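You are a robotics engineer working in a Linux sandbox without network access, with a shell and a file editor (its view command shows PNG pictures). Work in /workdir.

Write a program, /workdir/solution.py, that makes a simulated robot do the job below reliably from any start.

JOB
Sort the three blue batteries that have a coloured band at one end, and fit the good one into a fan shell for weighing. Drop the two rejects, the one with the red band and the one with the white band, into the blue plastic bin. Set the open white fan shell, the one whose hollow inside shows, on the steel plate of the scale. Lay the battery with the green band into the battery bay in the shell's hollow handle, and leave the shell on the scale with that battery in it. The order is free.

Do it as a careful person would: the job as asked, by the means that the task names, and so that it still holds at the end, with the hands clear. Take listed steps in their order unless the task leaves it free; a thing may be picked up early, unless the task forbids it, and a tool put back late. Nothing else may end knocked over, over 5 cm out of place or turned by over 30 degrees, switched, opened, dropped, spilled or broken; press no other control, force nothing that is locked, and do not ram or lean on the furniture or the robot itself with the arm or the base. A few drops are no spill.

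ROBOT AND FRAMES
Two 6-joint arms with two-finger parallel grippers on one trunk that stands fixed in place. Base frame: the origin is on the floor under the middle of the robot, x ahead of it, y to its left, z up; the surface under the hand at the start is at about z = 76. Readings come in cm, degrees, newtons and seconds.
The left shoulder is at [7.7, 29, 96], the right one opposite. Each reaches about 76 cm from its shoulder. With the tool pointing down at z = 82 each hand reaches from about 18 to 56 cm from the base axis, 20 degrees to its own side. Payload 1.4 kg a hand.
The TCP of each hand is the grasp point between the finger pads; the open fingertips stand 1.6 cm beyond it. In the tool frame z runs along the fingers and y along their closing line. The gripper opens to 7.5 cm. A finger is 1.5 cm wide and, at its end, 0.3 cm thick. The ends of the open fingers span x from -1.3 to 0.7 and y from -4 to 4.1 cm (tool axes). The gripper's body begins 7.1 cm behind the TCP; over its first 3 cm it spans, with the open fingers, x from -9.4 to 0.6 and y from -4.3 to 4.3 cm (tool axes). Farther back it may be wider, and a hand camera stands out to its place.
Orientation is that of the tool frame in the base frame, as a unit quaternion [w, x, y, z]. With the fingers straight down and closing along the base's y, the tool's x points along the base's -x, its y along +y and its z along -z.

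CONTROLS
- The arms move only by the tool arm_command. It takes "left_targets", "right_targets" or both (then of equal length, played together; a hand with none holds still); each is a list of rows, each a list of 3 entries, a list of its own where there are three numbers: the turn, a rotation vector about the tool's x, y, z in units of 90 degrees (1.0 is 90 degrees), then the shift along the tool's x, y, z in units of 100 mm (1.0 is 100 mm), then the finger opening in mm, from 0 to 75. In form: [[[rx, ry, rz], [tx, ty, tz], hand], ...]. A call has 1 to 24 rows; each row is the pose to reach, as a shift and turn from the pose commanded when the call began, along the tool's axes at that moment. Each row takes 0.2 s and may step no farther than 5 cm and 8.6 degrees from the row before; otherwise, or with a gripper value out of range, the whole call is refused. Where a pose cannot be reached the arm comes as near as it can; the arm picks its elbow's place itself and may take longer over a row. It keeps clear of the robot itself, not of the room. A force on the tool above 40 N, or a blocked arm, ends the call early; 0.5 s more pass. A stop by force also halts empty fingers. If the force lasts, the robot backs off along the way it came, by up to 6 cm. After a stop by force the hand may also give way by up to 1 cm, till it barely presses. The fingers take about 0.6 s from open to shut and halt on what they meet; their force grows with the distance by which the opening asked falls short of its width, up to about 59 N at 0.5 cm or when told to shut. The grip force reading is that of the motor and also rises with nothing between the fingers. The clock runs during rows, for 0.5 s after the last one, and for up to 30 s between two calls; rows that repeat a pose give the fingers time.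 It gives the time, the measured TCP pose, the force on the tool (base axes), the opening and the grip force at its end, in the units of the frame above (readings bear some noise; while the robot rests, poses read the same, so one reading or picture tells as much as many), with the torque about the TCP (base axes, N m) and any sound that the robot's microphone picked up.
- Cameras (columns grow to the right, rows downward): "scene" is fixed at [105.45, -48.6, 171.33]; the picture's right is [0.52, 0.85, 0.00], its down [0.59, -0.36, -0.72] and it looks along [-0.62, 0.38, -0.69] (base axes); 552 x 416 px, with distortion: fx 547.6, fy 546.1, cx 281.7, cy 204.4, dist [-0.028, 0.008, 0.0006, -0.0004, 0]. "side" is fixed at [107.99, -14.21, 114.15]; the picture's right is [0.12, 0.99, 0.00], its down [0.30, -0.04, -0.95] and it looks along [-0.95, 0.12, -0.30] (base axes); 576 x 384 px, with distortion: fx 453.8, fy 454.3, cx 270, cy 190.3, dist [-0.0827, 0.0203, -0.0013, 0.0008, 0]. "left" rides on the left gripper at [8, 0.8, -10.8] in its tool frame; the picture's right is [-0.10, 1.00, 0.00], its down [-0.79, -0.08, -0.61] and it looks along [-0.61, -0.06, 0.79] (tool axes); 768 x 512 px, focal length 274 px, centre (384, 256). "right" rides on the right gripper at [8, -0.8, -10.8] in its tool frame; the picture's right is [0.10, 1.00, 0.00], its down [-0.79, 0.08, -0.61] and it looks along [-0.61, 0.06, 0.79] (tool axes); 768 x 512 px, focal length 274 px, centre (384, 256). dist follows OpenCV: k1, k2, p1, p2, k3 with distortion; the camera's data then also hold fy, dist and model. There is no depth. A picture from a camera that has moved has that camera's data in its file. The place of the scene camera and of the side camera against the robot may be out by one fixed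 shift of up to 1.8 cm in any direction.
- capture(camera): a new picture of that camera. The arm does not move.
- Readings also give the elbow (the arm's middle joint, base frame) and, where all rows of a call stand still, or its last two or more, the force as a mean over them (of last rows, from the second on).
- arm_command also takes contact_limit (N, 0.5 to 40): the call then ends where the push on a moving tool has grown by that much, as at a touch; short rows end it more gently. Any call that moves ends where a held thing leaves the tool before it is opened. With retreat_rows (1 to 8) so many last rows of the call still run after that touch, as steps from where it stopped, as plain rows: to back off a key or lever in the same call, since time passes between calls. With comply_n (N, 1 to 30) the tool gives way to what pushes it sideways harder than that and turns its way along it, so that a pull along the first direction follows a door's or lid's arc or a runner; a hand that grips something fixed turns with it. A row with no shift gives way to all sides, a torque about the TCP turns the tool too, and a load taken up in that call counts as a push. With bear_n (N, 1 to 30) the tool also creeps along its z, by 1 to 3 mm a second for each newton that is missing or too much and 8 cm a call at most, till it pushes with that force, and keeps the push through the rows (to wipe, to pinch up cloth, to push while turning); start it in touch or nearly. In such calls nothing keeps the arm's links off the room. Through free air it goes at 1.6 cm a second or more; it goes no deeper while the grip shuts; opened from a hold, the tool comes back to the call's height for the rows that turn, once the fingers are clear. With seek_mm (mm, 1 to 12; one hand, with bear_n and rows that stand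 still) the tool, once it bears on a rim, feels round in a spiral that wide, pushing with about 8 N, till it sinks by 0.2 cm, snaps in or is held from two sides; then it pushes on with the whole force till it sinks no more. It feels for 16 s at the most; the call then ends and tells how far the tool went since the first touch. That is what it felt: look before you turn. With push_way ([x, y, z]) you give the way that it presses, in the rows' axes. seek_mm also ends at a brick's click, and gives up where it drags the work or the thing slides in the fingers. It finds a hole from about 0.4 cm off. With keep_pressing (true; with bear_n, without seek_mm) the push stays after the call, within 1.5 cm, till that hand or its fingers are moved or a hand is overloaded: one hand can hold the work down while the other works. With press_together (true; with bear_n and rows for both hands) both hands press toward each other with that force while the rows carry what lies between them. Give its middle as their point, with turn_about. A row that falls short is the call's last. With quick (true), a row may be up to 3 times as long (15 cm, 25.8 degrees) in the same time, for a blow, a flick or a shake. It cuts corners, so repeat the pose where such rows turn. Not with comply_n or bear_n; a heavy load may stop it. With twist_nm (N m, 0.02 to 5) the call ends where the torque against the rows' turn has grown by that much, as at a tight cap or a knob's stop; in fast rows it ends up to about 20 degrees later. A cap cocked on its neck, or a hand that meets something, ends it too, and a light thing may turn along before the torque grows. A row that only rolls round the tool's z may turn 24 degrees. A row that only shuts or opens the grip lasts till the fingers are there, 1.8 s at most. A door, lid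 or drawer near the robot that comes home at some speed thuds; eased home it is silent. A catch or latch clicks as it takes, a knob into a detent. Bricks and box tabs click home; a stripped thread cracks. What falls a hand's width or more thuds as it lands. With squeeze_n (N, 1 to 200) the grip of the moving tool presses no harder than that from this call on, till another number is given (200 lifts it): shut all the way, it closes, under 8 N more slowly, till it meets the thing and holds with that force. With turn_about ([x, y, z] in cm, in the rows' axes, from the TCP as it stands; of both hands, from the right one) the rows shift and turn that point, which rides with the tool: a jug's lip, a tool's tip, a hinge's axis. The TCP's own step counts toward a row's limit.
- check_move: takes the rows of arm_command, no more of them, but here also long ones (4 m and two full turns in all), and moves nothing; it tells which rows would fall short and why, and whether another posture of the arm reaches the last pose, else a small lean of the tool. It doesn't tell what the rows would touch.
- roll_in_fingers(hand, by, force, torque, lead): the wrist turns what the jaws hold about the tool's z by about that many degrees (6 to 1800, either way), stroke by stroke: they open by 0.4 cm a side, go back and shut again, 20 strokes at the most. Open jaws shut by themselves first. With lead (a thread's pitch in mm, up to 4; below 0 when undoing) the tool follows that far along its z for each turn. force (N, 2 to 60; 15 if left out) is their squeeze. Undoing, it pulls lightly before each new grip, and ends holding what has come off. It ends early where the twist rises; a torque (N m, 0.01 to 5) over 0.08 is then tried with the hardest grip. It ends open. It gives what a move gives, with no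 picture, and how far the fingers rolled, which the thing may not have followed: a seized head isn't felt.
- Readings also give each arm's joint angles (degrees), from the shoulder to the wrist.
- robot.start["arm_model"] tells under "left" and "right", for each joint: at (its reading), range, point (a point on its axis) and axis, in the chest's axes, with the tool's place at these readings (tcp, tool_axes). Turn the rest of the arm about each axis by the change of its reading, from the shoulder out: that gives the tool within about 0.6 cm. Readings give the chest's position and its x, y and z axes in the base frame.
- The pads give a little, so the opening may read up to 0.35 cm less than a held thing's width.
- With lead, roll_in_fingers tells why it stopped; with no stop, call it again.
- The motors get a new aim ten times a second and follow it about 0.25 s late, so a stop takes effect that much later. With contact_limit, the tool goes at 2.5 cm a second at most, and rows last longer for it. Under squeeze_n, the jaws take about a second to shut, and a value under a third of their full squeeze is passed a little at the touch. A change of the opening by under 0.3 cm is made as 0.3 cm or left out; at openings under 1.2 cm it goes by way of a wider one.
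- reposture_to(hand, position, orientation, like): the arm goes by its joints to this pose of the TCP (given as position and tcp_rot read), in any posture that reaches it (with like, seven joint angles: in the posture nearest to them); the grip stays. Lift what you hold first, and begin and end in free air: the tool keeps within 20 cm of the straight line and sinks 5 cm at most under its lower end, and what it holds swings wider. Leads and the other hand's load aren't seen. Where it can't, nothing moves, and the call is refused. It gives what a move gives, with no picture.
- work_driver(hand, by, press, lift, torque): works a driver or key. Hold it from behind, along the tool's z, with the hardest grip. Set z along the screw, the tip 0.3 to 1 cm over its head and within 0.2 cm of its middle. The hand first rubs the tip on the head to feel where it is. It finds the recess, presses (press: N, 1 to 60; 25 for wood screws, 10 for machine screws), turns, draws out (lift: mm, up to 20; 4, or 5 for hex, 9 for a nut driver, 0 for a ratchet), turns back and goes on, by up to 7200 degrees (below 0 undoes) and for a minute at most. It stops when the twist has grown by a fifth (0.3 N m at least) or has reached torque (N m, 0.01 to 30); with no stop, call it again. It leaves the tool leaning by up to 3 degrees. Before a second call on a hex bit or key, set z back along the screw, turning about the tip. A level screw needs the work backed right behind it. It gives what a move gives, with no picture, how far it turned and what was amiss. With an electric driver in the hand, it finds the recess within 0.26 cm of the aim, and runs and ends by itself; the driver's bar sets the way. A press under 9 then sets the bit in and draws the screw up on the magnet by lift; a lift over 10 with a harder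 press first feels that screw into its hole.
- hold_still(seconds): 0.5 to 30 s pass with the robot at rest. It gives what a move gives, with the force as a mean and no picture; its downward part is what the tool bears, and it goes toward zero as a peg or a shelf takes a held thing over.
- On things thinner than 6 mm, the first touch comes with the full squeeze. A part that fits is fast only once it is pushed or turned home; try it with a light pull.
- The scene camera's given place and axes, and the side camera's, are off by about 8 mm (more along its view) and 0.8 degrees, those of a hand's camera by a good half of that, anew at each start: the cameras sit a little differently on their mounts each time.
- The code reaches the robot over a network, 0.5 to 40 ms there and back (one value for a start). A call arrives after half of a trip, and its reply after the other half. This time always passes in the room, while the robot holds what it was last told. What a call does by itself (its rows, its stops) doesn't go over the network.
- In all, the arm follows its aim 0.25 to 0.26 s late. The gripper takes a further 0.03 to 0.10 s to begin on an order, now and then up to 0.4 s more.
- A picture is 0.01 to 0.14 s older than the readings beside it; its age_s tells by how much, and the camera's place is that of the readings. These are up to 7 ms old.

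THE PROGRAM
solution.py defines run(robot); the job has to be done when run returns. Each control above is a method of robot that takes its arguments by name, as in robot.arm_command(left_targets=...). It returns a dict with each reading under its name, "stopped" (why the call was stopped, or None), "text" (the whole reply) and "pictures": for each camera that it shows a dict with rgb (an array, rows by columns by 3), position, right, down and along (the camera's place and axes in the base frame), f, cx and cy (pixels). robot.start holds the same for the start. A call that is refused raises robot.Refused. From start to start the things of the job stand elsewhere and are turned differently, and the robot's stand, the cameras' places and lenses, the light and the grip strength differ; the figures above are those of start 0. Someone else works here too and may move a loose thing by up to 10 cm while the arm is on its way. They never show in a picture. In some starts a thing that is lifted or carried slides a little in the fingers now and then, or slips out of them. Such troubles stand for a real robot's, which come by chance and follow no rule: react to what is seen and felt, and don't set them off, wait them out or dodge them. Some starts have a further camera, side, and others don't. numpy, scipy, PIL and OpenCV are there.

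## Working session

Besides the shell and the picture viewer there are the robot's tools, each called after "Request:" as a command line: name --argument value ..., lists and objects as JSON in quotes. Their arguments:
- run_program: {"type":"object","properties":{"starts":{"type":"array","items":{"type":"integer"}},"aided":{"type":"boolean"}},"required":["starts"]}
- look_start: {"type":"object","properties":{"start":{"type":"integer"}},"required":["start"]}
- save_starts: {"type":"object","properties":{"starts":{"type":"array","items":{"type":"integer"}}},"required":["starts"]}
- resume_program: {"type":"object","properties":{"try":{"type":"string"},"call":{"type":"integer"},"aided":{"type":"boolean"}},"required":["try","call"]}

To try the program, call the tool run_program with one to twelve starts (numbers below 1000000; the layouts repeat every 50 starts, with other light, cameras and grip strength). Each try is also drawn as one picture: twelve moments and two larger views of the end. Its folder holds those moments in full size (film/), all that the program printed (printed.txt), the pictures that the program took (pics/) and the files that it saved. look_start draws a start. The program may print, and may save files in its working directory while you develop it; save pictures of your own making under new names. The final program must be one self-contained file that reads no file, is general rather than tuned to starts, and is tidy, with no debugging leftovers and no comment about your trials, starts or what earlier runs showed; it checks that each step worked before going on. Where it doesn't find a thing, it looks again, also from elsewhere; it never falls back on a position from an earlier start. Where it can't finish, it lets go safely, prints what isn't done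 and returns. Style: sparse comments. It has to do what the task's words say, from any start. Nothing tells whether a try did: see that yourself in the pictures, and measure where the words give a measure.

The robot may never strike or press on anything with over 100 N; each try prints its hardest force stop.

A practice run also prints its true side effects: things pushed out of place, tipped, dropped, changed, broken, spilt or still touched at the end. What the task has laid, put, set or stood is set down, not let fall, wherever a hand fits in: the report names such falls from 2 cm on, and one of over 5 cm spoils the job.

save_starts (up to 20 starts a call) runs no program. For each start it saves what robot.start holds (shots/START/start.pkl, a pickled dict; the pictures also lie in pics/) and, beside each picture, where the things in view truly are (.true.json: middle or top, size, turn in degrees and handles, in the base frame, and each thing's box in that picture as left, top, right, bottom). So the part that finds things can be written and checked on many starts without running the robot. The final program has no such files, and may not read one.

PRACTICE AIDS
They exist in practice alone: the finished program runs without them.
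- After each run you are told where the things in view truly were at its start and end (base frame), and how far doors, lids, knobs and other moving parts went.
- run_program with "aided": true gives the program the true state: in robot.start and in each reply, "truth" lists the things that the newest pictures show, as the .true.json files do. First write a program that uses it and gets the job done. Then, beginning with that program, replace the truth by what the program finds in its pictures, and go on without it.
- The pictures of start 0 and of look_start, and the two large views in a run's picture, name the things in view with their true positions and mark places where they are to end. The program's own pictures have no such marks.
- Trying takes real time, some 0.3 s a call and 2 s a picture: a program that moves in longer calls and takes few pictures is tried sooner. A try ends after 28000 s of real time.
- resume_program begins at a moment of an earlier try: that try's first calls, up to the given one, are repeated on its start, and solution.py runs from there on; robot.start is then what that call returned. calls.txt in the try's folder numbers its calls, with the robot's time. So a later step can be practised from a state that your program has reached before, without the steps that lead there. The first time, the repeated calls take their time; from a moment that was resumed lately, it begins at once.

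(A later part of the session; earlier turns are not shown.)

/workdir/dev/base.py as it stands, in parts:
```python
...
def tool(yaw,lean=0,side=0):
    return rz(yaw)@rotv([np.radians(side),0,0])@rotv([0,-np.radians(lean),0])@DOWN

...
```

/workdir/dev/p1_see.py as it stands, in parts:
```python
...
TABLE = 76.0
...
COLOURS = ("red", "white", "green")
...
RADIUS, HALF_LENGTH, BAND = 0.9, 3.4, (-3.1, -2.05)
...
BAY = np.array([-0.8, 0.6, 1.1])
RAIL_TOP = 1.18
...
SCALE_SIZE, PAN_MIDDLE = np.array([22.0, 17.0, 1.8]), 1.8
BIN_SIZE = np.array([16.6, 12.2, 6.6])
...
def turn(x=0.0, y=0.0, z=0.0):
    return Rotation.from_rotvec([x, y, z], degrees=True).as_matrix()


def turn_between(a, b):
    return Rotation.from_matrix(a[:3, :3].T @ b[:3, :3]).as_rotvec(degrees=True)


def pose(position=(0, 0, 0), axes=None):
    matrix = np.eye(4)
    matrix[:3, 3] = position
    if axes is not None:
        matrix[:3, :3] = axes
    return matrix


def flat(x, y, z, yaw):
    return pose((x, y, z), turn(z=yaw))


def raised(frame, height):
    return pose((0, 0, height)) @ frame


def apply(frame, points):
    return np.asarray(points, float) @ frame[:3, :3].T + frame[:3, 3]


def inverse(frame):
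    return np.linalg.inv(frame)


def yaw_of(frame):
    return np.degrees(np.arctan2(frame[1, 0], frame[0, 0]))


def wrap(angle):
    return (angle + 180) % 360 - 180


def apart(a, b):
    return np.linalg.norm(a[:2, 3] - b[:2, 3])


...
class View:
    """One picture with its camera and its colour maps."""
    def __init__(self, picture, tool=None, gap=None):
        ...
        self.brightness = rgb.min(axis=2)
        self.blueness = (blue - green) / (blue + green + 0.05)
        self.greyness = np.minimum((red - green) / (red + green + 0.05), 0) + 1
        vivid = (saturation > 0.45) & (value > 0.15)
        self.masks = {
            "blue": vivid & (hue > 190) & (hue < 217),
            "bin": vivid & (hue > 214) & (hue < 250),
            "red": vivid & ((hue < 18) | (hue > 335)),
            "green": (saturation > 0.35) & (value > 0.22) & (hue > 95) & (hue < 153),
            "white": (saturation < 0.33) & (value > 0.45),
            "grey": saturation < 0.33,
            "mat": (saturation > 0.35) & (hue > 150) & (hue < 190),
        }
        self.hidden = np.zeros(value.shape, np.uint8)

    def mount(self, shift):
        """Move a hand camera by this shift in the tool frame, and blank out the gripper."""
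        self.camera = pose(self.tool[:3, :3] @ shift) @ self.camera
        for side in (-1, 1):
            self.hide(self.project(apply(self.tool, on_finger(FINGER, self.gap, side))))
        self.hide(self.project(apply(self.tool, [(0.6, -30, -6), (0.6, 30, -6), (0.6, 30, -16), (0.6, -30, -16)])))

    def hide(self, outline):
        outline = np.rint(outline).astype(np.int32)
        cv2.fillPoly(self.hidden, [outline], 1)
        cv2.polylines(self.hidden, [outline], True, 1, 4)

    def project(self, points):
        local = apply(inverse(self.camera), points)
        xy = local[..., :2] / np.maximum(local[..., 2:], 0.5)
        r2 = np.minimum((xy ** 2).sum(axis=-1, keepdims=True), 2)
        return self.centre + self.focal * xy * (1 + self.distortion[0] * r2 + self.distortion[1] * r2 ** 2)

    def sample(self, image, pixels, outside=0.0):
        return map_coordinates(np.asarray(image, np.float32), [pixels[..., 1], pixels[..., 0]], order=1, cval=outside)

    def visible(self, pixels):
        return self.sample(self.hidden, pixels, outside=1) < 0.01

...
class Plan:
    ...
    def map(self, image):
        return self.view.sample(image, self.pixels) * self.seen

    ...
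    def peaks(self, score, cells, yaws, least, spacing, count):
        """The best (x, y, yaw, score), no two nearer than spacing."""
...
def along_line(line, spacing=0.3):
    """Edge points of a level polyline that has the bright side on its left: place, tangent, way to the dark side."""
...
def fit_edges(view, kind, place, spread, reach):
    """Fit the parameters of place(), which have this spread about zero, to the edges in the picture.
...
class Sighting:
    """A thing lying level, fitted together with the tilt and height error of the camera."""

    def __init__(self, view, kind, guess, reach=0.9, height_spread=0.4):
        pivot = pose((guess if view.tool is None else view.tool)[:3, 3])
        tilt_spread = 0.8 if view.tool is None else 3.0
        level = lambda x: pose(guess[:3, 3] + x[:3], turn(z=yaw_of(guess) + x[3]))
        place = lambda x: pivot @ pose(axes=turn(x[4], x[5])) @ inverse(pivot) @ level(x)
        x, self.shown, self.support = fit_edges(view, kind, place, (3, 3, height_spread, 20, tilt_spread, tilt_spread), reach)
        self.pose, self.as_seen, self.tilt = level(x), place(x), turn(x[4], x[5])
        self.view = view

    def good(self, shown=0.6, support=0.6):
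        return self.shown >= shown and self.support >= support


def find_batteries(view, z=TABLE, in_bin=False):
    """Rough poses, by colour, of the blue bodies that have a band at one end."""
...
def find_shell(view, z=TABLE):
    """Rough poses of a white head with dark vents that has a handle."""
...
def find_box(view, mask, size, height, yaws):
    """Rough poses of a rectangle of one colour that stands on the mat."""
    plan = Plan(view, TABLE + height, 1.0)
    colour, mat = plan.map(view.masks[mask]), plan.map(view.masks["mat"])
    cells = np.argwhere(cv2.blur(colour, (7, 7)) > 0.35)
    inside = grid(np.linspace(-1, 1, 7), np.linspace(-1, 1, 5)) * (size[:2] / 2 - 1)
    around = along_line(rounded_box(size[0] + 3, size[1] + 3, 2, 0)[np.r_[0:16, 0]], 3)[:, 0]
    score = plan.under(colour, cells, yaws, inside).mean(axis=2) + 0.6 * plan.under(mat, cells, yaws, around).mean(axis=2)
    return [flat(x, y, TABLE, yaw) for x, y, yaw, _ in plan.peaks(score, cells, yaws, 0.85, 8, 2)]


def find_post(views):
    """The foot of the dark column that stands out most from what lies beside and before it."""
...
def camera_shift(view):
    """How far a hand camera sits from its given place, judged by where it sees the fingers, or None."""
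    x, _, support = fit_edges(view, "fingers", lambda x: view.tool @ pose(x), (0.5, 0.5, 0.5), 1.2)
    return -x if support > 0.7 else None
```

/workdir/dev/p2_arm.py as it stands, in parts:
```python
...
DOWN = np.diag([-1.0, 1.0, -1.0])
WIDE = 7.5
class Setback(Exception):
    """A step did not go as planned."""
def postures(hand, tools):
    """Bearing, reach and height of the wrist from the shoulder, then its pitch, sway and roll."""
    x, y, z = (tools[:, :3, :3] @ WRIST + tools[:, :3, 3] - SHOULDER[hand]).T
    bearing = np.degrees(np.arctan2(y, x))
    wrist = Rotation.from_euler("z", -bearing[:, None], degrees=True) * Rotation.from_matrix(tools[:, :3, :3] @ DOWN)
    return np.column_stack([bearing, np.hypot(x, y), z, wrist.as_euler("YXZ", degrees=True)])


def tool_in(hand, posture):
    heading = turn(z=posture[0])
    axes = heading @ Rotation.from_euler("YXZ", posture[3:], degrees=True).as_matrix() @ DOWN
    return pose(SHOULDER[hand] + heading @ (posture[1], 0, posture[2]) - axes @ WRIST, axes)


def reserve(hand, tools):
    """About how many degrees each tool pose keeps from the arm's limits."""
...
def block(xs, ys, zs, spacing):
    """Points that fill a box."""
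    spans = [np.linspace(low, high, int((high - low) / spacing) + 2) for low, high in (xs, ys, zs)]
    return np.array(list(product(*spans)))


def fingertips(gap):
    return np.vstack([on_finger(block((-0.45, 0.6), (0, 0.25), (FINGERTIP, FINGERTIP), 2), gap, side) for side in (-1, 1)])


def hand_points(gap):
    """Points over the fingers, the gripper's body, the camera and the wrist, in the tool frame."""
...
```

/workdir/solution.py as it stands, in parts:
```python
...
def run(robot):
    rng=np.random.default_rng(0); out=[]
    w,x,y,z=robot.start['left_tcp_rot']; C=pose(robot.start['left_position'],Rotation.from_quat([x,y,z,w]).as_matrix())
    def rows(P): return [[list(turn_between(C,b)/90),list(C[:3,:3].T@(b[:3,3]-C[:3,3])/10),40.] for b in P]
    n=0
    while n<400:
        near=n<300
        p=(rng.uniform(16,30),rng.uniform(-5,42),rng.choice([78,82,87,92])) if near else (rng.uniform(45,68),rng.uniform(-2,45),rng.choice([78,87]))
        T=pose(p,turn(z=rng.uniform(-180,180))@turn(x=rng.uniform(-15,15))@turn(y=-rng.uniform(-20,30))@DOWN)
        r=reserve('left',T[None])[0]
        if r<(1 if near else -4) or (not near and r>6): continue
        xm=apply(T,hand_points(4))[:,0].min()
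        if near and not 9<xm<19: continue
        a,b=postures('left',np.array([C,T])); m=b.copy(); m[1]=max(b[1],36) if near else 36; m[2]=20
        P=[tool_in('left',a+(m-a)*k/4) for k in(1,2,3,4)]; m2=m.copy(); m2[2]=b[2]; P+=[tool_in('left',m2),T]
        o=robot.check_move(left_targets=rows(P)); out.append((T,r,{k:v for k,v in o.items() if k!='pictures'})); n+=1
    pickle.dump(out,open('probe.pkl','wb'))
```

```bash
cd /workdir
python3 - <<'E'
s=open('dev/p1_see.py').read()
# general helpers, band check, free fit
s=s.replace('''def apply(frame, points):''','''def backed(tool, distance):
    return tool @ pose((0, 0, -distance))


def apply(frame, points):''')
s=s.replace('''        self.view = view

    def good(self, shown=0.6, support=0.6):
        return self.shown >= shown and self.support >= support
''','''
    def tool_for(self, frame):
        """The readings at which the tool truly has this pose."""
        return pose(frame[:3, 3], self.tilt @ frame[:3, :3])


def fit_free(view, kind, guesses, spread):
    """The best pose near any of the guesses, with its share in view and its support."""
    fits = []
    for guess in guesses:
        place = lambda x: guess @ pose(x[:3], turn(*x[3:]))
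        x, shown, support = fit_edges(view, kind, place, spread, 0.7)
        fits.append((place(x), shown, support))
    return max(fits, key=lambda fit: fit[2] * fit[1] ** 0.3)


def shows_band(view, frame, colour):
    eye = apply(inverse(frame), view.camera[:3, 3])
    angles = np.arctan2(eye[2], eye[1]) + np.linspace(-0.7, 0.7, 7)
    points = [(x, RADIUS * np.cos(a), RADIUS * np.sin(a)) for x in (-2.8, -2.55, -2.3) for a in angles]
    pixels = view.project(apply(frame, points))
    seen = view.visible(pixels)
    return seen.sum() >= 4 and view.sample(view.masks["grey" if colour == "white" else colour], pixels[seen]).mean() > 0.3
''')
s=s.replace('''    def __init__(self, view, kind, guess, reach=0.9, height_spread=0.4):
        pivot = pose((guess if view.tool is None else view.tool)[:3, 3])
        tilt_spread = 0.8 if view.tool is None else 3.0
''','''    def __init__(self, view, kind, guess, reach=0.9, height_spread=0.4):
        pivot = pose((guess if view.tool is None else view.tool)[:3, 3])
        tilt_spread = 0.8 if view.tool is None else 3.0
''')
s=s.replace('''"green": (saturation > 0.35) & (value > 0.22) & (hue > 95) & (hue < 153),''','''"green": (saturation > 0.35) & (value > 0.12) & (hue > 85) & (hue < 153),''')
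s=s.replace('''    def project(self, points):''','''    def hide_body(self, points):
        self.hide(cv2.convexHull(self.project(points).astype(np.float32))[:, 0])

    def project(self, points):''')
s=s.replace('''    colour, mat = plan.map(view.masks[mask]), plan.map(view.masks["mat"])
''','''    colour, mat = (plan.map(view.masks[name]) + 0.4 * ~plan.seen for name in (mask, "mat"))
''').replace("cv2.blur(colour, (7, 7)) > 0.35","cv2.blur(colour, (7, 7)) > 0.45").replace("    around = along_line(","    margin = along_line(").replace("cells, yaws, around)","cells, yaws, margin)")
s=s.replace('''    return [flat(x, y, TABLE, yaw) for x, y, yaw, _ in plan.peaks(score, cells, yaws, 0.85, 8, 2)]
''','''    return [flat(x, y, TABLE, yaw) for x, y, yaw, _ in plan.peaks(score, cells, yaws, 0.85, 8, 1)]
''')
open('dev/p1_see.py','w').write(s)
E
cat >> dev/p2_arm.py <<'E'


def route(hand, start, end):
    """Poses from start to end as the joints would swing them, but at an evenly changing height."""
    a, b = postures(hand, np.array([start, end]))
    sweep = np.hypot(np.radians(b[0] - a[0]) * max(a[1], b[1]), np.linalg.norm(b[1:3] - a[1:3]))
    count = int(max(sweep / 3, (np.linalg.norm(b[3:] - a[3:]) + abs(b[0] - a[0]) / 2) / 7)) + 1
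    poses = [tool_in(hand, posture) for posture in np.linspace(a, b, count + 1)]
    for frame, height in zip(poses, np.linspace(start[2, 3], end[2, 3], count + 1)):
        frame[2, 3] = height
    return poses[1:]


class Arm:
    """One arm with its camera, and what it holds."""

    def __init__(self, robot, hand):
        self.robot, self.hand = robot, hand
        self.read(robot.start)
        self.command, self.opening = self.tool, WIDE
        self.camera_shifts = []
        self.load = self.hold = None

    def read(self, reply):
        w, x, y, z = reply[self.hand + "_tcp_rot"]
        self.tool = pose(reply[self.hand + "_position"], Rotation.from_quat([x, y, z, w]).as_matrix())
        self.gap = reply[self.hand + "_finger_gap"]

    def look(self, picture=None):
        view = View(picture or self.robot.capture(camera=self.hand)["pictures"][self.hand], self.tool, self.gap)
        shift = camera_shift(view) if self.gap > WIDE - 0.3 else None
        if shift is not None:
            self.camera_shifts.append(shift)
        view.mount(np.median(self.camera_shifts or [np.zeros(3)], axis=0))
        return view

    def follow(self, poses, stride=4.5, **options):
        path = []
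        for a, b in zip([self.command] + poses, poses):
            shift, rotation = b[:3, 3] - a[:3, 3], turn_between(a, b)
            count = int(max(np.linalg.norm(shift) / stride, np.linalg.norm(rotation) / 8.4)) + 1
            path += [pose(a[:3, 3] + k * shift, a[:3, :3] @ turn(*k * rotation)) for k in np.arange(1, count + 1) / count]
        path.append(path[-1])
        for first in range(0, len(path), 24):
            part = path[first:first + 24]
            rows = [[list(turn_between(self.command, frame) / 90), list(apply(inverse(self.command), frame[:3, 3]) / 10),
                     10.0 * self.opening] for frame in part]
            reply = self.robot.arm_command(**{self.hand + "_targets": rows}, **options)
            self.read(reply)
            self.command = part[-1]
            if reply["stopped"]:
                self.command = self.tool
                raise Setback(f"the {self.hand} arm stopped: {reply['stopped']}")
        if self.miss(self.command) > 3.5:
            self.command = self.tool
            raise Setback(f"the {self.hand} arm fell short")

    def miss(self, target):
        return np.linalg.norm(target[:3, 3] - self.tool[:3, 3])

    def move(self, target, tries=1, tolerance=0.12):
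        """Bring the readings to the target in a straight line, allowing for how far the arm trails its command."""
        for _ in range(tries):
            trail = self.command[:3, 3] - self.tool[:3, 3]
            axes = target[:3, :3] @ self.tool[:3, :3].T @ self.command[:3, :3]
            self.follow([pose(target[:3, 3] + np.clip(trail, (-1, -1, -1.2), (1, 1, 2)), axes)], stride=2)
            if self.miss(target) < tolerance:
                return

    def grip(self, opening, **options):
        self.opening = opening
        self.follow([self.command] * 2, **options)

    def lower_until_borne(self, target):
        """Come down to about the target's height, and no farther than the tool sinks freely."""
        self.move(raised(target, 1.0), tries=3, tolerance=0.2)
        held_up = 0.0
        while held_up < 0.35 and self.tool[2, 3] > target[2, 3] - 1.0:
            before = self.tool[2, 3]
            self.follow([raised(self.command, -0.4)])
            held_up = max(held_up + 0.4 - (before - self.tool[2, 3]), 0) - 0.1 * (self.tool[2, 3] > target[2, 3] + 0.7)
E
cat > dev/p3_job.py <<'E'
from p2_arm import *  # BUILD-SKIP


HOVER = 9.0
SHELF = (pose((3, 0, 89)), np.array([13.0, 40.0, 3.0]))

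# Half sizes about each thing's origin; the shell, the scale and the bin have theirs on the underside.
EXTENTS = {"battery": (HALF_LENGTH, RADIUS, RADIUS), "shell": (9.75, 3.3, 2.6), "scale": (11.0, 8.5, 1.8),
           "bin": (8.0, 6.2, 6.6), "post": (2.5, 2.5, 100.0)}
BODIES = {"battery": block((-HALF_LENGTH, HALF_LENGTH), (-RADIUS, RADIUS), (-RADIUS, RADIUS), 1.9),
          "shell": block((-9.75, 9.75), (-3.3, 3.3), (0, 2.6), 2.7)}

# For each kind: the fingers' opening before the grasp, the squeeze, and the range of gaps of a sound hold.
GRIPS = {"battery": (3.5, 25, (1.45, 2.05)), "shell": (WIDE, 15, (4.0, 6.0))}


def kind_of(name):
    return "battery" if name in COLOURS else name


def box_distance(points, frame, half):
    excess = np.abs(apply(inverse(frame), points))[..., :len(half)] - half
    return np.linalg.norm(np.maximum(excess, 0), axis=-1) + np.minimum(excess.max(axis=-1), 0)


def grasps(name):
    """Tool poses in the thing's frame: for taking it, and once it has settled between the pads; and their costs."""
    if name == "shell":
        spots, depth = [((1.0, 0.55, 1.3), 0), ((3.5, 0.55, 1.3), 0.7), ((-2.0, 0.62, 1.3), 1.5)], 0.8
    else:
        offsets = (0.0, 0.5, 1.2) if name == "green" else (-1.2, 0.0, 0.5, 1.2)
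        spots, depth = [((x, 0, 0), (x - 0.4) ** 2 / 2) for x in offsets], 0.55
    tips = fingertips(GRIPS[kind_of(name)][0])
    floor = 0.3 if name == "shell" else 0.1 - RADIUS
    takes, holds, costs = [], [], []
    for (spot, cost), flip, lean, side in product(spots, (0, 180), range(-20, 31, 5), range(-24, 25, 3)):
        upright = turn(z=flip) @ turn(y=-lean) @ DOWN
        hold = backed(pose(spot, upright), (-(tips @ upright.T)[:, 2].min() - depth) / -upright[2, 2])
        take = pose(spot) @ pose(axes=turn(x=side)) @ pose(-np.array(spot)) @ hold
        shortfall = max(floor - apply(take, tips)[:, 2].min(), 0)
        takes.append(backed(take, shortfall / -take[2, 2]))
        holds.append(hold)
        costs.append(cost + (lean / 18) ** 2 + (side / 10) ** 2 + (shortfall / (0.8 if name == "shell" else 0.15)) ** 2)
    return np.array(takes), np.array(holds), np.array(costs)


def strain(arm, tools):
    """The cost of working at these tool poses and hovering behind them, as far as the joints go."""
    least = np.minimum(reserve(arm.hand, tools), reserve(arm.hand, backed(tools, HOVER)))
    return np.where(least > 1, 6 * np.exp(-np.maximum(least, 0) / 5), np.inf)


def tilted(tools):
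    return (np.degrees(np.arccos(np.clip(-tools[:, 2, 2], -1, 1))) / 25) ** 2


class Job:
    def __init__(self, robot):
        self.robot = robot
        self.arms = [Arm(robot, "left"), Arm(robot, "right")]
        self.things = {}
        self.failed = []

    # Finding things

    def over(self, name, frame, margin=0.0):
        return name in self.things and box_distance(frame[:3, 3], self.things[name], EXTENTS[name][:2]) < margin

    def ground(self, frame):
        return TABLE + SCALE_SIZE[2] * self.over("scale", frame)

    def guesses(self, view, name):
        if name == "scale":
            return find_box(view, "grey", SCALE_SIZE, SCALE_SIZE[2], np.arange(-40, 41, 5))
        if name == "bin":
            return [guess @ flat(0, 0, 0, yaw) for guess in find_box(view, "bin", BIN_SIZE, 4, np.arange(0, 180, 10))
                    for yaw in (0, 45, 90, 135)]
        levels = (TABLE, TABLE + SCALE_SIZE[2])
        found = [(z, guess) for z in levels for guess in (find_shell(view, z) if name == "shell" else view.batteries(z, name))]
        return [guess for z, guess in found if z == TABLE and not self.over("scale", guess, -1.5)
                or z > TABLE and self.over("scale", guess, 1.5)]

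    def fit(self, view, name, guesses, shown=0.5, support=0.58):
        """The best sighting of a thing near any of these poses, or None."""
        kind = kind_of(name)
        sightings = [Sighting(view, kind, guess, 2.5 if kind in ("scale", "bin") else 0.9) for guess in guesses]
        sightings = [s for s in sightings if s.shown >= shown and s.support >= support
                     and (kind != "battery" or shows_band(view, s.as_seen, name))]
        return max(sightings, key=lambda s: s.support * s.shown ** 0.3, default=None)

    def find(self, view, name, **limits):
        return self.fit(view, name, self.guesses(view, name), **limits)

    def survey(self, views, names):
        """Note where most of the views agree that these things are; returns the names that none shows."""
        missing = []
        for name in names:
            seen = [s for s in (self.find(view, name, shown=0.6) for view in views) if s]
            groups = [[b for b in seen if apart(a.pose, b.pose) < 6] for a in seen]
            if not groups:
                missing.append(name)
                continue
            group = max(groups, key=lambda group: sum(s.support for s in group))
            best = max(group, key=lambda s: s.support * s.shown)
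            x, y = np.mean([s.pose[:2, 3] for s in group], axis=0)
            self.things[name] = flat(x, y, best.pose[2, 3], yaw_of(best.pose))
        return missing

    def fixed_views(self, pictures=None):
        cameras = [name for name in ("scene", "side") if name in self.robot.start["pictures"]]
        return [View((pictures or self.robot.capture(camera=name)["pictures"])[name]) for name in cameras]

    def search(self, names):
        """Look for things with the arms out of the way, then with the hand cameras from several places."""
        for arm in self.arms:
            self.park(arm)
        missing = self.survey(self.fixed_views(), names)
        for (x, y, yaw), arm in product([(32, 8, -10), (38, 24, 0), (44, 6, -50), (26, 12, -100)], self.arms):
            if missing and not arm.load:
                side = 1 if arm.hand == "left" else -1
                self.travel(arm, pose((x, side * y, TABLE + 20), turn(z=side * yaw) @ DOWN), WIDE)
                missing = self.survey([arm.look()], missing)
        if missing:
            raise Setback("could not find: " + ", ".join(missing))

    def sight(self, arm, name, view=None, **limits):
        """Fit a thing where it was last seen or else anywhere in the hand camera's picture."""
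        view = view or arm.look()
        seen = self.fit(view, name, [self.things[name]], **limits)
        if not seen or seen.support < 0.75:
            seen = max(filter(None, (seen, self.find(view, name, **limits))), key=lambda s: s.support, default=None)
        if not seen:
            raise Setback(f"the {name} is not where it was")
        self.things[name] = seen.pose
        return seen

    # Keeping clear

    def clearance(self, tools, points, ignore=()):
        """How far the points, carried by each tool pose, keep from everything known."""
        cloud = points @ tools[:, :3, :3].transpose(0, 2, 1) + tools[:, None, :3, 3]
        least = 3 * box_distance(cloud, *SHELF)
        for name, frame in self.things.items():
            if name in ignore:
                continue
            half = np.array(EXTENTS[kind_of(name)])
            if name == "bin":
                wall = np.abs(box_distance(cloud, frame, half[:2] - 0.5))
                distance = np.hypot(wall, np.maximum(cloud[..., 2] - TABLE - half[2], 0)) - 0.8
            else:
                distance = box_distance(cloud, frame, half)
            # The post is known only roughly, so it counts from farther away.
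            least = np.minimum(least, (distance - 1) / 3 if name == "post" else distance)
        return least.min(axis=1)

    def crowding(self, tools, points, ignore):
        least = np.minimum(self.clearance(tools, points, ignore), self.clearance(backed(tools, 5), points, ignore))
        return 8 * np.exp(-least / 0.6)

    def outline(self, arm):
        points = hand_points(arm.gap if arm.load else WIDE)
        return np.vstack([points, apply(arm.hold, BODIES[kind_of(arm.load)])]) if arm.load else points

    def travel(self, arm, target, opening=None):
        """Swing to the target, as low and as directly as the things on the way allow."""
        for other in self.arms:
            if other is not arm and apart(target, self.rest(arm)) > 1:
                self.park(other)
        points, ignore = self.outline(arm), (arm.load,)
        enough = min(1.2, *self.clearance(np.array([arm.command, target]), points, ignore) - 0.2)
        best = None
        for inward, height in product((0, 6, -5, 12), (0, 5, 7, 9.5, 12, 16, 22)):
            stops = [arm.command]
            for end in (arm.command, target):
                posture = postures(arm.hand, end[None])[0] + (0, -inward, max(TABLE + height - end[2, 3], 0), 0, 0, 0)
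                stops.append(tool_in(arm.hand, posture))
            stops.append(target)
            path = [frame for a, b in zip(stops, stops[1:]) for frame in route(arm.hand, a, b)]
            tools = np.array(path)
            merit = min(self.clearance(tools, points, ignore).min() - enough, 0) + min(reserve(arm.hand, tools).min() + 1, 0) / 3
            if best is None or merit > best[0] + 0.1:
                best = merit, path
            if merit >= 0:
                break
        arm.opening = arm.opening if opening is None else opening
        arm.follow(best[1])

    def rest(self, arm):
        side = 1 if arm.hand == "left" else -1
        return pose((29, 40 * side, TABLE + 24), turn(z=20 * side) @ DOWN)

    def park(self, arm):
        if apart(arm.command, self.rest(arm)) > 3:
            self.travel(arm, self.rest(arm))

    # Picking and placing

    def choose_grasp(self, name, goals, arms):
        """The arm, the grasp and its cost with which a thing is best taken for one of the goals."""
        takes, holds, base = grasps(name)
        tools = self.things[name] @ takes
        ignore = (name, *(below for below in ("scale", "shell") if self.over(below, self.things[name])))
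        unique, index = np.unique(holds.round(4), axis=0, return_inverse=True)
        options = []
        for arm in arms:
            ends = (goals[None] @ unique[:, None]).reshape(-1, 4, 4)
            costs = base + strain(arm, tools) + (strain(arm, ends) + tilted(ends)).reshape(len(unique), -1).min(axis=1)[index.ravel()]
            for hand, failed in self.failed:
                costs += 2 * (hand == arm.hand) * np.exp(-np.linalg.norm(tools - failed, axis=(1, 2)) / 2)
            near = np.argsort(costs)[:400]
            costs = costs[near] + self.crowding(tools[near], hand_points(GRIPS[kind_of(name)][0]), ignore)
            best = near[costs.argmin()]
            options.append((costs.min(), arm, takes[best], holds[best]))
        return min(options, key=lambda option: option[0])

    def choose_goal(self, arm, goals, ignore=()):
        tools = goals @ inverse(arm.hold)
        costs = strain(arm, tools) + tilted(tools) + np.arange(len(goals)) / len(goals)
        costs += self.crowding(tools, self.outline(arm), (arm.load, *ignore))
        if not costs.min() < 40:
            raise Setback(f"the {arm.load} cannot be put there with this grip")
        return costs.argmin()

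    def pick(self, name, goals):
        """Take a thing, looking again at each stage of the way down; returns the arm that holds it."""
        kind = kind_of(name)
        opening, squeeze, _ = GRIPS[kind]
        arm = seen = None
        for _ in range(5):
            cost, best, take, hold = self.choose_grasp(name, goals, self.arms)
            if not cost < 40:
                raise OutOfReach(f"the {name} is out of reach")
            hover = backed(self.things[name] @ take, HOVER)
            if best is arm and apart(hover, arm.tool) < 4 and np.linalg.norm(turn_between(hover, arm.tool)) < 25:
                break
            arm = best
            self.travel(arm, hover, WIDE)
            view = arm.look()
            seen = self.sight(arm, name, view)
            self.note_neighbours(view, name)
        else:
            raise Setback(f"no steady approach to the {name}")
        self.failed.append((arm.hand, self.things[name] @ take))
        arm.opening = opening
        for distance in (3.0, 0.3, 0, 0):
            before = seen.pose
            arm.move(backed(seen.tool_for(seen.pose @ take), distance), tries=1 if distance > 1 else 2)
            seen = self.sight(arm, name, shown=0.4, support=0.5)
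            if apart(before, seen.pose) > 2 or abs(wrap(yaw_of(before) - yaw_of(seen.pose))) > 15:
                raise Setback(f"the {name} has moved")
            error = apply(inverse(seen.pose @ take), arm.tool[:3, 3])
            if (np.abs(error) < (0.5, 0.3, 0.13 if name == "green" else 0.25)).all():
                break
        if np.linalg.norm(error) > 0.9:
            raise Setback(f"the fingers did not get round the {name}")
        arm.grip(0, squeeze_n=squeeze)
        arm.load, arm.hold = name, inverse(pose(error) @ hold) if False else inverse(hold @ pose(error * (1, 0, 1)))
        self.check_gap(arm)
        arm.move(raised(arm.tool, 10 if name in ("red", "white") else 4), tries=2, tolerance=0.5)
        self.check_hold(arm, arm.look())
        self.failed.pop()
        return arm

    def note_neighbours(self, view, name):
        for other in list(self.things):
            if other not in (name, "post") and apart(self.things[other], view.tool) < 25:
                seen = self.find(view, other, shown=0.65, support=0.7)
                if seen and apart(seen.pose, view.tool) < 22:
                    self.things[other] = seen.pose

    def check_gap(self, arm):
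        low, high = GRIPS[kind_of(arm.load)][2]
        if not low < arm.gap < high:
            raise Setback(f"the {arm.load} is not properly between the fingers")

    def check_hold(self, arm, view):
        """Measure how the thing sits in the fingers, and blank it out of the view."""
        self.check_gap(arm)
        kind = kind_of(arm.load)
        spread = (0.8, 0.15, 0.4, 0.01, 6, 2) if kind == "battery" else (0.8, 0.3, 0.5, 6, 6, 5)
        held = view.tool @ arm.hold
        frame, shown, support = fit_free(view, kind, [held], spread)
        if support < 0.7:
            slides = [held @ pose((x, 0, z), turn(y=pitch)) for x, z, pitch in product((-1.2, 0, 1.2), (-0.4, 0.2), (-12, 0, 12))]
            frame, shown, support = fit_free(view, kind, [frame] + slides, spread)
        if support < 0.45 or shown < 0.25:
            raise Setback(f"the {arm.load} does not show in the fingers")
        arm.hold = inverse(view.tool) @ frame
        view.hide_body(apply(frame, BODIES[kind]))

    def let_go(self, arm, opening, lift=HOVER):
        name = arm.load
        self.things[name] = flat(*(arm.tool @ arm.hold)[:3, 3], yaw_of(arm.tool @ arm.hold))
        arm.load = None
        arm.grip(opening)
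        arm.move(backed(arm.tool, lift))

    def bring(self, arm, place, goals, height, looks=3):
        """Carry the load to this height over one of the goals, given in the frame of a place, and sight that place."""
        for _ in range(looks):
            goal = goals[self.choose_goal(arm, self.things[place] @ goals, () if place == "bin" else ("scale", place))]
            before = self.things[place]
            self.travel(arm, raised(before @ goal, height) @ inverse(arm.hold))
            view = arm.look()
            self.check_hold(arm, view)
            try:
                seen = self.sight(arm, place, view, shown=0.3, support=0.5)
            except Setback:
                self.search([place])
                continue
            if apart(before, seen.pose) < 4 and abs(wrap(2 * (yaw_of(before) - yaw_of(seen.pose)))) < 50:
                return seen, goal if abs(wrap(yaw_of(before) - yaw_of(seen.pose))) < 90 else flat(0, 0, 0, 180) @ goal
        raise Setback(f"could not get over the {place}")

    def free_spots(self, name):
        z = TABLE if name == "shell" else TABLE + RADIUS
        spots = np.array([flat(x, y, z, yaw) for x, y, yaw in product(range(30, 46, 3), range(-12, 13, 3), range(0, 360, 30))])
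        room = self.clearance(spots, BODIES[kind_of(name)], (name,))
        order = np.argsort(np.abs(spots[:, 1, 3]) / 10 + np.abs(spots[:, 0, 3] - 36) / 10 - np.minimum(room, 4))
        return spots[order[:200]]

    def put_aside(self, arm):
        """Set the load down on a free part of the table that both arms reach."""
        spots = self.free_spots(arm.load)
        target = spots[self.choose_goal(arm, spots)] @ inverse(arm.hold)
        self.travel(arm, raised(target, 4))
        arm.lower_until_borne(target)
        self.let_go(arm, GRIPS[kind_of(arm.load)][0])

    def fetch(self, name, place, goals):
        """Take a thing so that it can go to one of the goals, handing it across the table if need be."""
        try:
            return self.pick(name, self.things[place] @ goals)
        except OutOfReach:
            self.put_aside(self.pick(name, self.free_spots(name)))
            return self.pick(name, self.things[place] @ goals)

    # The steps

    def discard(self, colour):
        lengthwise = 0.0
        goals = np.array([pose((lengthwise, 0, 4.0), turn(z=yaw) @ turn(y=pitch))
                          for pitch in (0, -15, 15) for yaw in range(0, 360, 15)])
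        arm = self.fetch(colour, "bin", goals)
        seen, goal = self.bring(arm, "bin", goals, 7)
        target = seen.pose @ goal @ inverse(arm.hold)
        arm.move(raised(target, 6))
        arm.move(target, tries=2, tolerance=0.6)
        self.let_go(arm, 3.5, 11)
        del self.things[colour]
        arm.grip(WIDE)
        arm.look()

    def weigh_shell(self):
        goals = np.array([flat(PAN_MIDDLE, 0, SCALE_SIZE[2], head + yaw) for yaw in (10, 0, 20, -10, 30, -20) for head in (90, -90)])
        arm = self.fetch("shell", "scale", goals)
        seen, goal = self.bring(arm, "scale", goals, 2.5)
        arm.lower_until_borne(seen.tool_for(seen.pose @ goal @ inverse(arm.hold)))
        self.let_go(arm, WIDE)
        self.sight(arm, "shell", shown=0.4, support=0.45)

    def fit_battery(self):
        seat = flat(*BAY, 180)
        arm = self.fetch("green", "shell", seat[None])
        seen, _ = self.bring(arm, "shell", seat[None], 3.5)
        for height in (1.2, 0.2, 0, 0, 0):
            # The battery may roll about its axis, so the pads are set level across the bay.
            across = arm.hold[:3, :3].T @ (0, 1, 0)
            arm.hold = arm.hold @ pose(axes=turn(x=np.degrees(np.arctan(across[2] / across[1]))))
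            inside = seat @ inverse(arm.hold)
            inside = raised(inside, max(RAIL_TOP + 0.15 - apply(inside, fingertips(arm.gap))[:, 2].min(), 0.1))
            error = apply(inverse(seen.pose), arm.tool[:3, 3]) - inside[:3, 3]
            if (np.abs(error) < (0.3, 0.17, 0.15)).all():
                break
            arm.move(seen.tool_for(seen.pose @ raised(inside, height)), tries=2, tolerance=0.08)
            view = arm.look()
            self.check_hold(arm, view)
            seen = self.sight(arm, "shell", view, shown=0.25, support=0.45)
        self.let_go(arm, 2.4, 6)
        arm.grip(WIDE)
        arm.look()

    def work(self):
        pictures = self.robot.start["pictures"]
        views = self.fixed_views(pictures) + [arm.look(pictures[arm.hand]) for arm in self.arms]
        self.things["post"] = find_post(views)
        missing = self.survey(views, ["scale", "bin", "shell", *COLOURS])
        if missing:
            self.search(missing)
        self.discard("red")
        self.discard("white")
        self.weigh_shell()
        self.fit_battery()
        for arm in self.arms:
            self.park(arm)


class OutOfReach(Setback):
    pass


def run(robot):
    Job(robot).work()
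E
python3 - <<'E'
s=open('/workdir/dev/p1_see.py').read()
s=s.replace('''    def hide(self, outline):''','''    def batteries(self, z, colour):
        if z not in self.found:
            self.found[z] = find_batteries(self, z)
        return [guess for name, guess in self.found[z].items() if name == colour]

    def hide(self, outline):''').replace('''        self.hidden = np.zeros(value.shape, np.uint8)
''','''        self.hidden = np.zeros(value.shape, np.uint8)
        self.found = {}
''')
open('/workdir/dev/p1_see.py','w').write(s)
E
cat > dev/build.sh <<'E'
#!/bin/bash
# build.sh [dev]: concatenates the parts; "dev" appends the tracer
cd /workdir
{ cat dev/p1_see.py; grep -v BUILD-SKIP dev/p2_arm.py; grep -v BUILD-SKIP dev/p3_job.py; [ "$1" = dev ] && cat dev/trace.py; } > solution.py
python3 -c "import ast;ast.parse(open('/workdir/solution.py').read())" && wc -l solution.py
E
chmod +x dev/build.sh
cat > dev/trace.py <<'E'


# ---- DEV TRACER ----
import pickle as _pk, time as _tm, traceback as _tb
_T={'n':0,'f':None,'truth':{},'log':[],'t':0,'ev':[]}
def _w(*a): _T['f'].write('[%d %.0fs] '%(_T['n'],_T['t'])+' '.join(str(x) for x in a)+'\n'); _T['f'].flush()
def _p(F): return '(%.2f %.2f %.2f y%.1f)'%(*F[:3,3],yaw_of(F))
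def _r(v,d=2): return np.round(np.asarray(v,float),d).tolist()
class _Rob:
    def __init__(s,r): s.r=r; s.start=r.start; s.Refused=r.Refused; s._keep('start',{},r.start)
    def _keep(s,name,kw,o):
        for t in o.get('truth',[]): _T['truth'][t['name']]=t
        _T['t']=o.get('t',_T['t'])
        q={k:v for k,v in o.items() if k!='pictures'}; q['pictures']={c:{k:v for k,v in p.items() if k!='rgb'} for c,p in o.get('pictures',{}).items()}
        _T['log'].append((name,kw,q))
    def __getattr__(s,name):
        def f(**kw):
            o=getattr(s.r,name)(**kw); _T['n']+=1; s._keep(name,kw,o)
            if o.get('stopped'): _w('STOP',o['stopped'])
            return o
        return f
_TN={'red':'red-ringed battery','white':'white-ringed battery','green':'green-ringed battery','shell':'fan shell','bin':'parts bin','scale':'bench scale'}
def _tr(n):
    t=_T['truth'].get(_TN.get(n)); return '' if not t else 'TRUE %s y%s t%s'%(t['centre'],t['yaw'],t['tilt'])
def _wrap(cls,name,post=None,pre=None):
    g=getattr(cls,name)
    def f(s,*a,**k):
        if pre: pre(s,*a,**k)
        try: r=g(s,*a,**k)
        except Setback as e:
            if not getattr(e,'said',0): e.said=1; _w('SETBACK in',name,':',e)
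            raise
        if post: post(r,s,*a,**k)
        return r
    setattr(cls,name,f)
def _sight(r,s,arm,name,*a,**k):
    _w('  sight',name,_p(r.pose),'sh %.2f su %.2f'%(r.shown,r.support),'tilt',_r(Rotation.from_matrix(r.tilt).as_rotvec(degrees=True)[:2],1),'tool-in',_r(apply(inverse(r.pose),arm.tool[:3,3])),_tr(name))
    _T['ev'].append((_T['n'],arm.hand,kind_of(name),r.as_seen,np.median(arm.camera_shifts or [np.zeros(3)],axis=0),arm.tool,arm.gap))
_wrap(Job,'sight',_sight)
def _hold(r,s,arm,view):
    _w('  hold',arm.load,_r(arm.hold[:3,3]),'x-axis',_r(arm.hold[:3,0]),'z',_r(arm.hold[:3,2]),'gap',arm.gap,'fit',_r(_T.get('ff',0)),_tr(arm.load))
    _T['ev'].append((_T['n'],arm.hand,kind_of(arm.load),view.tool@arm.hold,np.median(arm.camera_shifts or [np.zeros(3)],axis=0),arm.tool,arm.gap))
_wrap(Job,'check_hold',_hold)
_ff=fit_free
def fit_free(*a):
    r=_ff(*a); _T['ff']=r[1:]; return r
def _ang(T):
    z=T[:3,2]; x=T[:3,0]; y=T[:3,1]; return 'lean %.0f side %.0f'%(np.degrees(np.arcsin(-x[2])),np.degrees(np.arcsin(y[2])))
_wrap(Job,'choose_grasp',lambda r,s,name,*a,**k:_w('grasp',name,r[1].hand,'cost %.1f'%r[0],_p(r[2]),_ang(r[2]),'at',_p(s.things[name])))
_wrap(Job,'travel',lambda r,s,arm,t,*a,**k:_w(' travel',arm.hand,_p(t),_ang(t),'off',_r(arm.tool[:3,3]-t[:3,3],1)))
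_wrap(Job,'survey',lambda r,s,v,names,*a,**k:_w('survey',[(n,_p(s.things[n])) for n in names if n not in r],'missing',r))
_wrap(Arm,'move',lambda r,s,t,*a,**k:_w('   move',_p(t),'err',_r(s.tool[:3,3]-t[:3,3]),'trail',_r(s.command[:3,3]-s.tool[:3,3]),'F',_T['log'][-1][2].get(s.hand+'_force')))
_wrap(Arm,'grip',lambda r,s,o,**k:_w('   grip',o,'gap',s.gap))
_wrap(Arm,'lower_until_borne',lambda r,s,t,*a,**k:_w('   borne',_r(s.tool[:3,3]-t[:3,3]),'trail',_r(s.command[:3,3]-s.tool[:3,3])))
for _n in ('pick','bring','discard','weigh_shell','fit_battery','put_aside','search','recover','inspect'):
    if hasattr(Job,_n): _wrap(Job,_n,pre=lambda s,*a,_n=_n,**k:_w('==',_n,*[x for x in a if isinstance(x,(str,list))]))
_run=run
def run(robot):
    _T.update(n=0,f=open('trace.txt','w'),truth={},log=[],ev=[]); t0=_tm.process_time()
    try: _run(_Rob(robot))
    except Exception: _w(_tb.format_exc()); print(_tb.format_exc()[-400:])
    _w('cpu',_tm.process_time()-t0); _pk.dump((_T['log'],_T['ev']),open('log.pkl','wb'))
E
dev/build.sh dev
cat > dev/plan0.py <<'E'
import sys,time,pickle,json; sys.path.insert(0,'dev')
from p3_job import *
class R: pass
for s in range(int(sys.argv[1]),int(sys.argv[2])):
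    r=R(); r.start=pickle.load(open(f'shots/{s}/start.pkl','rb')); j=Job(r); t0=time.time()
    P=r.start['pictures']; views=j.fixed_views(P)+[a.look(P[a.hand]) for a in j.arms]
    j.things['post']=find_post(views); miss=j.survey(views,['scale','bin','shell',*COLOURS]); t1=time.time()
    th={t['name']:t for t in json.load(open(f'shots/{s}/pics/000_scene.true.json'))['things']}
    N={'red':'red-ringed battery','white':'white-ringed battery','green':'green-ringed battery','shell':'fan shell','bin':'parts bin','scale':'bench scale'}
    err={n:(round(float(np.linalg.norm(j.things[n][:2,3]-th[N[n]]['centre'][:2])),1),int(abs(wrap(yaw_of(j.things[n])-th[N[n]]['yaw']) if n not in('bin','scale') else wrap(2*(yaw_of(j.things[n])-th[N[n]]['yaw']-90))/2))) for n in N if n not in miss}
    out=[]
    gb=np.array([pose((0,0,4.0),turn(z=y)@turn(y=p)) for p in(0,-15,15) for y in range(0,360,15)])
    gs=np.array([flat(PAN_MIDDLE,0,1.8,h+y) for y in(10,0,20,-10,30,-20) for h in(90,-90)])
    for n,g in(('red',j.things['bin']@gb),('white',j.things['bin']@gb),('shell',j.things['scale']@gs),('green',(j.things['scale']@gs[0]@flat(*BAY,180))[None])):
        c,a,t,h=j.choose_grasp(n,g,j.arms); out.append('%s %.1f l%d s%d'%(a.hand[0],c,np.degrees(np.arcsin(-t[2,0])).round(),np.degrees(np.arcsin(t[2,1])).round()))
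    print(s,miss,{k:v for k,v in err.items() if v[0]>2.5 or v[1]>8},out,'%.1f %.1f'%(t1-t0,time.time()-t1))
E
python3 dev/plan0.py 0 40
```

```text
1040 solution.py
0 [] {} ['l 0.6 l-5 s3', 'l 0.3 l0 s3', 'r 1.1 l10 s-6', 'r 0.1 l0 s0'] 1.3 1.2
1 [] {} ['l 1.3 l10 s3', 'l 0.7 l5 s3', 'r 2.6 l-5 s6', 'r 0.2 l5 s0'] 1.1 1.2
2 [] {} ['l 0.7 l10 s0', 'l 0.2 l5 s0', 'r 2.9 l20 s-6', 'r 0.0 l0 s0'] 1.2 1.2
3 [] {} ['l 2.6 l-15 s-3', 'l 0.2 l0 s0', 'r 3.4 l-15 s6', 'r 2.5 l15 s9'] 1.2 1.2
4 [] {} ['l 0.2 l0 s0', 'l 0.1 l0 s0', 'r 3.3 l-15 s3', 'r 1.2 l-5 s3'] 1.2 1.3
5 [] {} ['l 0.5 l5 s3', 'l 0.2 l5 s0', 'r 1.0 l-5 s3', 'r 0.2 l0 s0'] 1.3 1.3
6 [] {} ['l 0.2 l5 s0', 'l 0.1 l0 s0', 'r 1.6 l0 s9', 'r 0.1 l0 s0'] 1.3 1.3
7 [] {} ['l 0.1 l0 s0', 'l 2.6 l-20 s6', 'r 0.8 l10 s3', 'r 0.2 l5 s0'] 1.4 1.3
8 [] {} ['l 0.1 l0 s0', 'l 6.3 l-20 s9', 'r 3.0 l20 s-6', 'r 0.3 l5 s0'] 1.2 1.3
9 [] {} ['l 0.3 l5 s0', 'l 0.3 l5 s0', 'r 8.1 l-15 s12', 'r 1.6 l15 s-3'] 1.1 1.3
10 [] {} ['l 0.0 l0 s0', 'l 1.3 l-15 s6', 'r 0.7 l10 s-3', 'r 0.0 l0 s0'] 1.5 1.4
11 [] {} ['l 0.2 l0 s0', 'l 0.1 l0 s0', 'r 2.9 l20 s-6', 'r 0.2 l5 s0'] 1.5 1.4
12 [] {} ['l 0.2 l0 s0', 'l 0.2 l5 s0', 'r 6.3 l-5 s-18', 'r 0.3 l5 s0'] 1.1 1.2
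13 [] {'red': (3.4, 2)} ['l 0.2 l0 s0', 'l 0.4 l0 s3', 'r 2.6 l20 s-6', 'r 0.2 l0 s-3'] 1.1 1.2
14 [] {} ['l 1.5 l10 s-6', 'l 0.1 l0 s0', 'r 3.9 l15 s-9', 'r 0.1 l0 s0'] 1.1 1.2
15 [] {} ['l 0.3 l-5 s0', 'l 2.1 l-20 s-6', 'r 1.8 l15 s-6', 'r 0.3 l5 s0'] 1.1 1.2
16 [] {} ['l 0.4 l5 s3', 'l 1.8 l-15 s-6', 'r 0.7 l10 s3', 'r 1.0 l-10 s-3'] 1.1 1.2
17 [] {} ['l 0.8 l0 s6', 'l 0.1 l0 s0', 'r 9.7 l24 s-18', 'r 0.2 l0 s0'] 1.1 1.2
18 [] {} ['l 0.4 l5 s0', 'l 0.3 l5 s0', 'r 2.8 l20 s6', 'r 0.2 l0 s0'] 1.1 1.2
19 [] {} ['l 1.2 l-15 s0', 'l 0.1 l0 s0', 'r 3.3 l20 s-6', 'r 0.3 l5 s0'] 1.1 1.2
20 [] {} ['l 0.1 l0 s0', 'l 0.1 l0 s0', 'r 4.8 l25 s9', 'r 0.7 l10 s3'] 1.0 1.2
21 [] {} ['l 0.7 l-5 s0', 'l 0.4 l0 s0', 'l 5.8 l25 s0', 'r 0.5 l5 s-3'] 1.0 1.2
22 [] {} ['l 1.7 l15 s3', 'l 0.3 l0 s0', 'r 1.5 l15 s-3', 'r 0.0 l0 s0'] 1.1 1.2
23 [] {} ['l 0.6 l10 s-3', 'l 1.3 l15 s0', 'r 2.8 l20 s-6', 'r 0.0 l0 s0'] 1.1 1.2
24 [] {} ['l 0.2 l5 s0', 'l 0.5 l10 s0', 'r 1.5 l0 s9', 'r 0.8 l0 s0'] 1.1 1.2
25 [] {} ['l 0.4 l5 s0', 'l 3.4 l-20 s-3', 'r 2.8 l15 s-6', 'r 0.3 l0 s0'] 1.2 1.2
26 [] {} ['l 2.1 l15 s3', 'l 0.6 l0 s3', 'r 3.6 l-15 s9', 'r 0.1 l0 s0'] 1.0 1.2
27 [] {} ['l 0.1 l0 s0', 'l 0.1 l0 s0', 'r 0.4 l5 s-3', 'r 0.1 l0 s0'] 1.2 1.3
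28 [] {} ['l 0.7 l10 s0', 'l 0.3 l5 s0', 'r 0.9 l-5 s0', 'r 0.1 l0 s0'] 1.2 1.3
29 [] {} ['l 0.3 l0 s3', 'l 0.7 l-10 s-3', 'r 0.4 l5 s3', 'r 0.0 l0 s0'] 1.2 1.3
30 [] {} ['l 0.3 l-5 s0', 'l 0.3 l0 s0', 'r 1.1 l10 s3', 'r 0.1 l0 s0'] 1.2 1.3
31 [] {} ['l 0.3 l0 s3', 'l 0.2 l5 s0', 'r 4.6 l25 s-9', 'r 0.2 l0 s0'] 1.3 1.3
32 [] {} ['l 0.1 l0 s0', 'l 0.1 l0 s0', 'r 2.5 l0 s-12', 'r 0.7 l5 s-3'] 1.1 1.3
33 [] {} ['l 1.0 l-10 s0', 'l 0.2 l-5 s0', 'r 5.1 l25 s-9', 'r 0.0 l0 s0'] 1.1 1.3
34 [] {} ['l 0.1 l0 s0', 'l 0.2 l5 s0', 'r 1.4 l0 s9', 'r 1.1 l0 s0'] 1.1 1.3
35 [] {} ['l 4.0 l10 s-3', 'l 0.1 l0 s0', 'r 1.7 l15 s6', 'r 7.2 l-5 s-9'] 1.1 1.2
36 [] {} ['l 0.8 l5 s0', 'l 1.4 l-10 s-3', 'r 0.3 l5 s-3', 'r 0.1 l0 s0'] 1.0 1.2
37 [] {} ['l 0.1 l0 s0', 'l 0.4 l-5 s-3', 'r 0.7 l-5 s0', 'r 1.4 l0 s-9'] 1.1 1.2
38 [] {} ['l 0.1 l0 s0', 'l 0.1 l0 s0', 'r 0.9 l10 s-3', 'r 0.1 l0 s0'] 1.1 1.2
39 [] {} ['l 0.3 l0 s-3', 'l 0.1 l0 s0', 'r 11.0 l0 s-24', 'r 0.2 l5 s0'] 1.0 1.2
```

Request:
run_program --starts '[27]' --aided true

```text
start 27: the program ran to its end; ended at 53 s after 39 calls; force stops 0; side effects: cell white is still touched; picture: runs/006_start27/film.png
truly, at the start (base frame, cm): red-ringed battery middle [23.9, 11.4, 76.9], turned 67.0 degrees; parts bin middle [43.8, 24.5, 79.3], turned -110.0 degrees; white-ringed battery middle [27.2, 2.4, 76.9], turned 116.0 degrees; fan shell middle [46.7, -6.0, 77.3], turned 79.0 degrees; bench scale pan top [37.8, -27.0, 77.8], turned -90.0 degrees; green-ringed battery middle [27.2, -12.2, 76.9], turned 141.0 degrees; battery bay top [46.0, -6.5, 76.2], turned 79.0 degrees; white-ringed battery plug middle [19.2, 10.5, 76.1], turned -42.0 degrees; red-ringed battery plug middle [24.8, 20.4, 76.2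], turned -90.0 degrees; green-ringed battery plug middle [19.3, -12.2, 76.1], turned -94.0 degrees; battery lead middle [19.2, 11.5, 74.6]; bench scale middle [36.0, -27.0, 76.9], turned -90.0 degrees; battery lead middle [28.1, 23.0, 76.2]; battery lead middle [17.6, -6.1, 75.4]; bench scale tare button middle [27.4, -32.5, 77.9], slid to -0.0 (shut 0.0, open 0.2); fan wheel middle [47.4, 1.0, 77.2], turned to 0.0 degrees (shut 0.0, open 360.0)
truly, at the end (base frame, cm): red-ringed battery middle [43.2, 23.6, 77.3], turned -65.0 degrees; parts bin middle [43.8, 24.5, 79.3], turned -110.0 degrees; white-ringed battery middle [43.7, 24.4, 85.5], turned -95.0 degrees; fan shell middle [46.7, -6.0, 77.3], turned 79.0 degrees; bench scale pan top [37.8, -27.0, 77.8], turned -90.0 degrees; green-ringed battery middle [27.2, -12.2, 76.9], turned 141.0 degrees; battery bay top [46.0, -6.5, 76.2], turned 79.0 degrees; battery lead middle [49.0, 17.8, 83.3]; white-ringed battery plug middle [48.3, 15.6, 80.1], turned 82.0 degrees; battery lead middle [45.6, 14.6, 79.8]; red-ringed battery plug middle [52.0, 18.2, 79.5], turned -58.0 degrees; bench scale tare button middle [27.4, -32.5, 77.9], slid to -0.0 (shut 0.0, open 0.2); fan wheel middle [47.4, 1.0, 77.2], turned to 0.0 degrees (shut 0.0, open 360.0); bench scale middle [36.0, -27.0, 76.9], turned -90.0 degrees; coiled-lead battery middle [36.1, -54.0, 77.3], turned 0.0 degrees; coiled-lead battery middle [34.6, -56.1, 77.3], turned 180.0 degrees
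truly, parts that move: bench scale tare button slides from 0 (shut) to 2 (open) mm: -0 at the start, -0 to -0 on the way, -0 at the end; fan wheel turns from 0 (shut) to 360 (open) degrees: 0 at the start, 0 to 0 on the way, 0 at the end
trail, (-1, -1, -1.2), (1, 1, 2)), axes)], stride=2)
    ~~~~~~~~~~~^^^^^^^^^^^^^^^^^^^^^^^^^^^^^^^^^^^^^^^^^^^^^^^^^^^^^^^^^^^^^^^^^^^^^^^^^^^^^^^^^^^
  File "solution.py", line 548, in follow
    raise Setback(f"the {self.hand} arm stopped: {reply['stopped']}")
<run_path>.Setback: the left arm stopped: stopped in row 4 (left hand): the arm was blocked; the commanded pose is now the measured one
```

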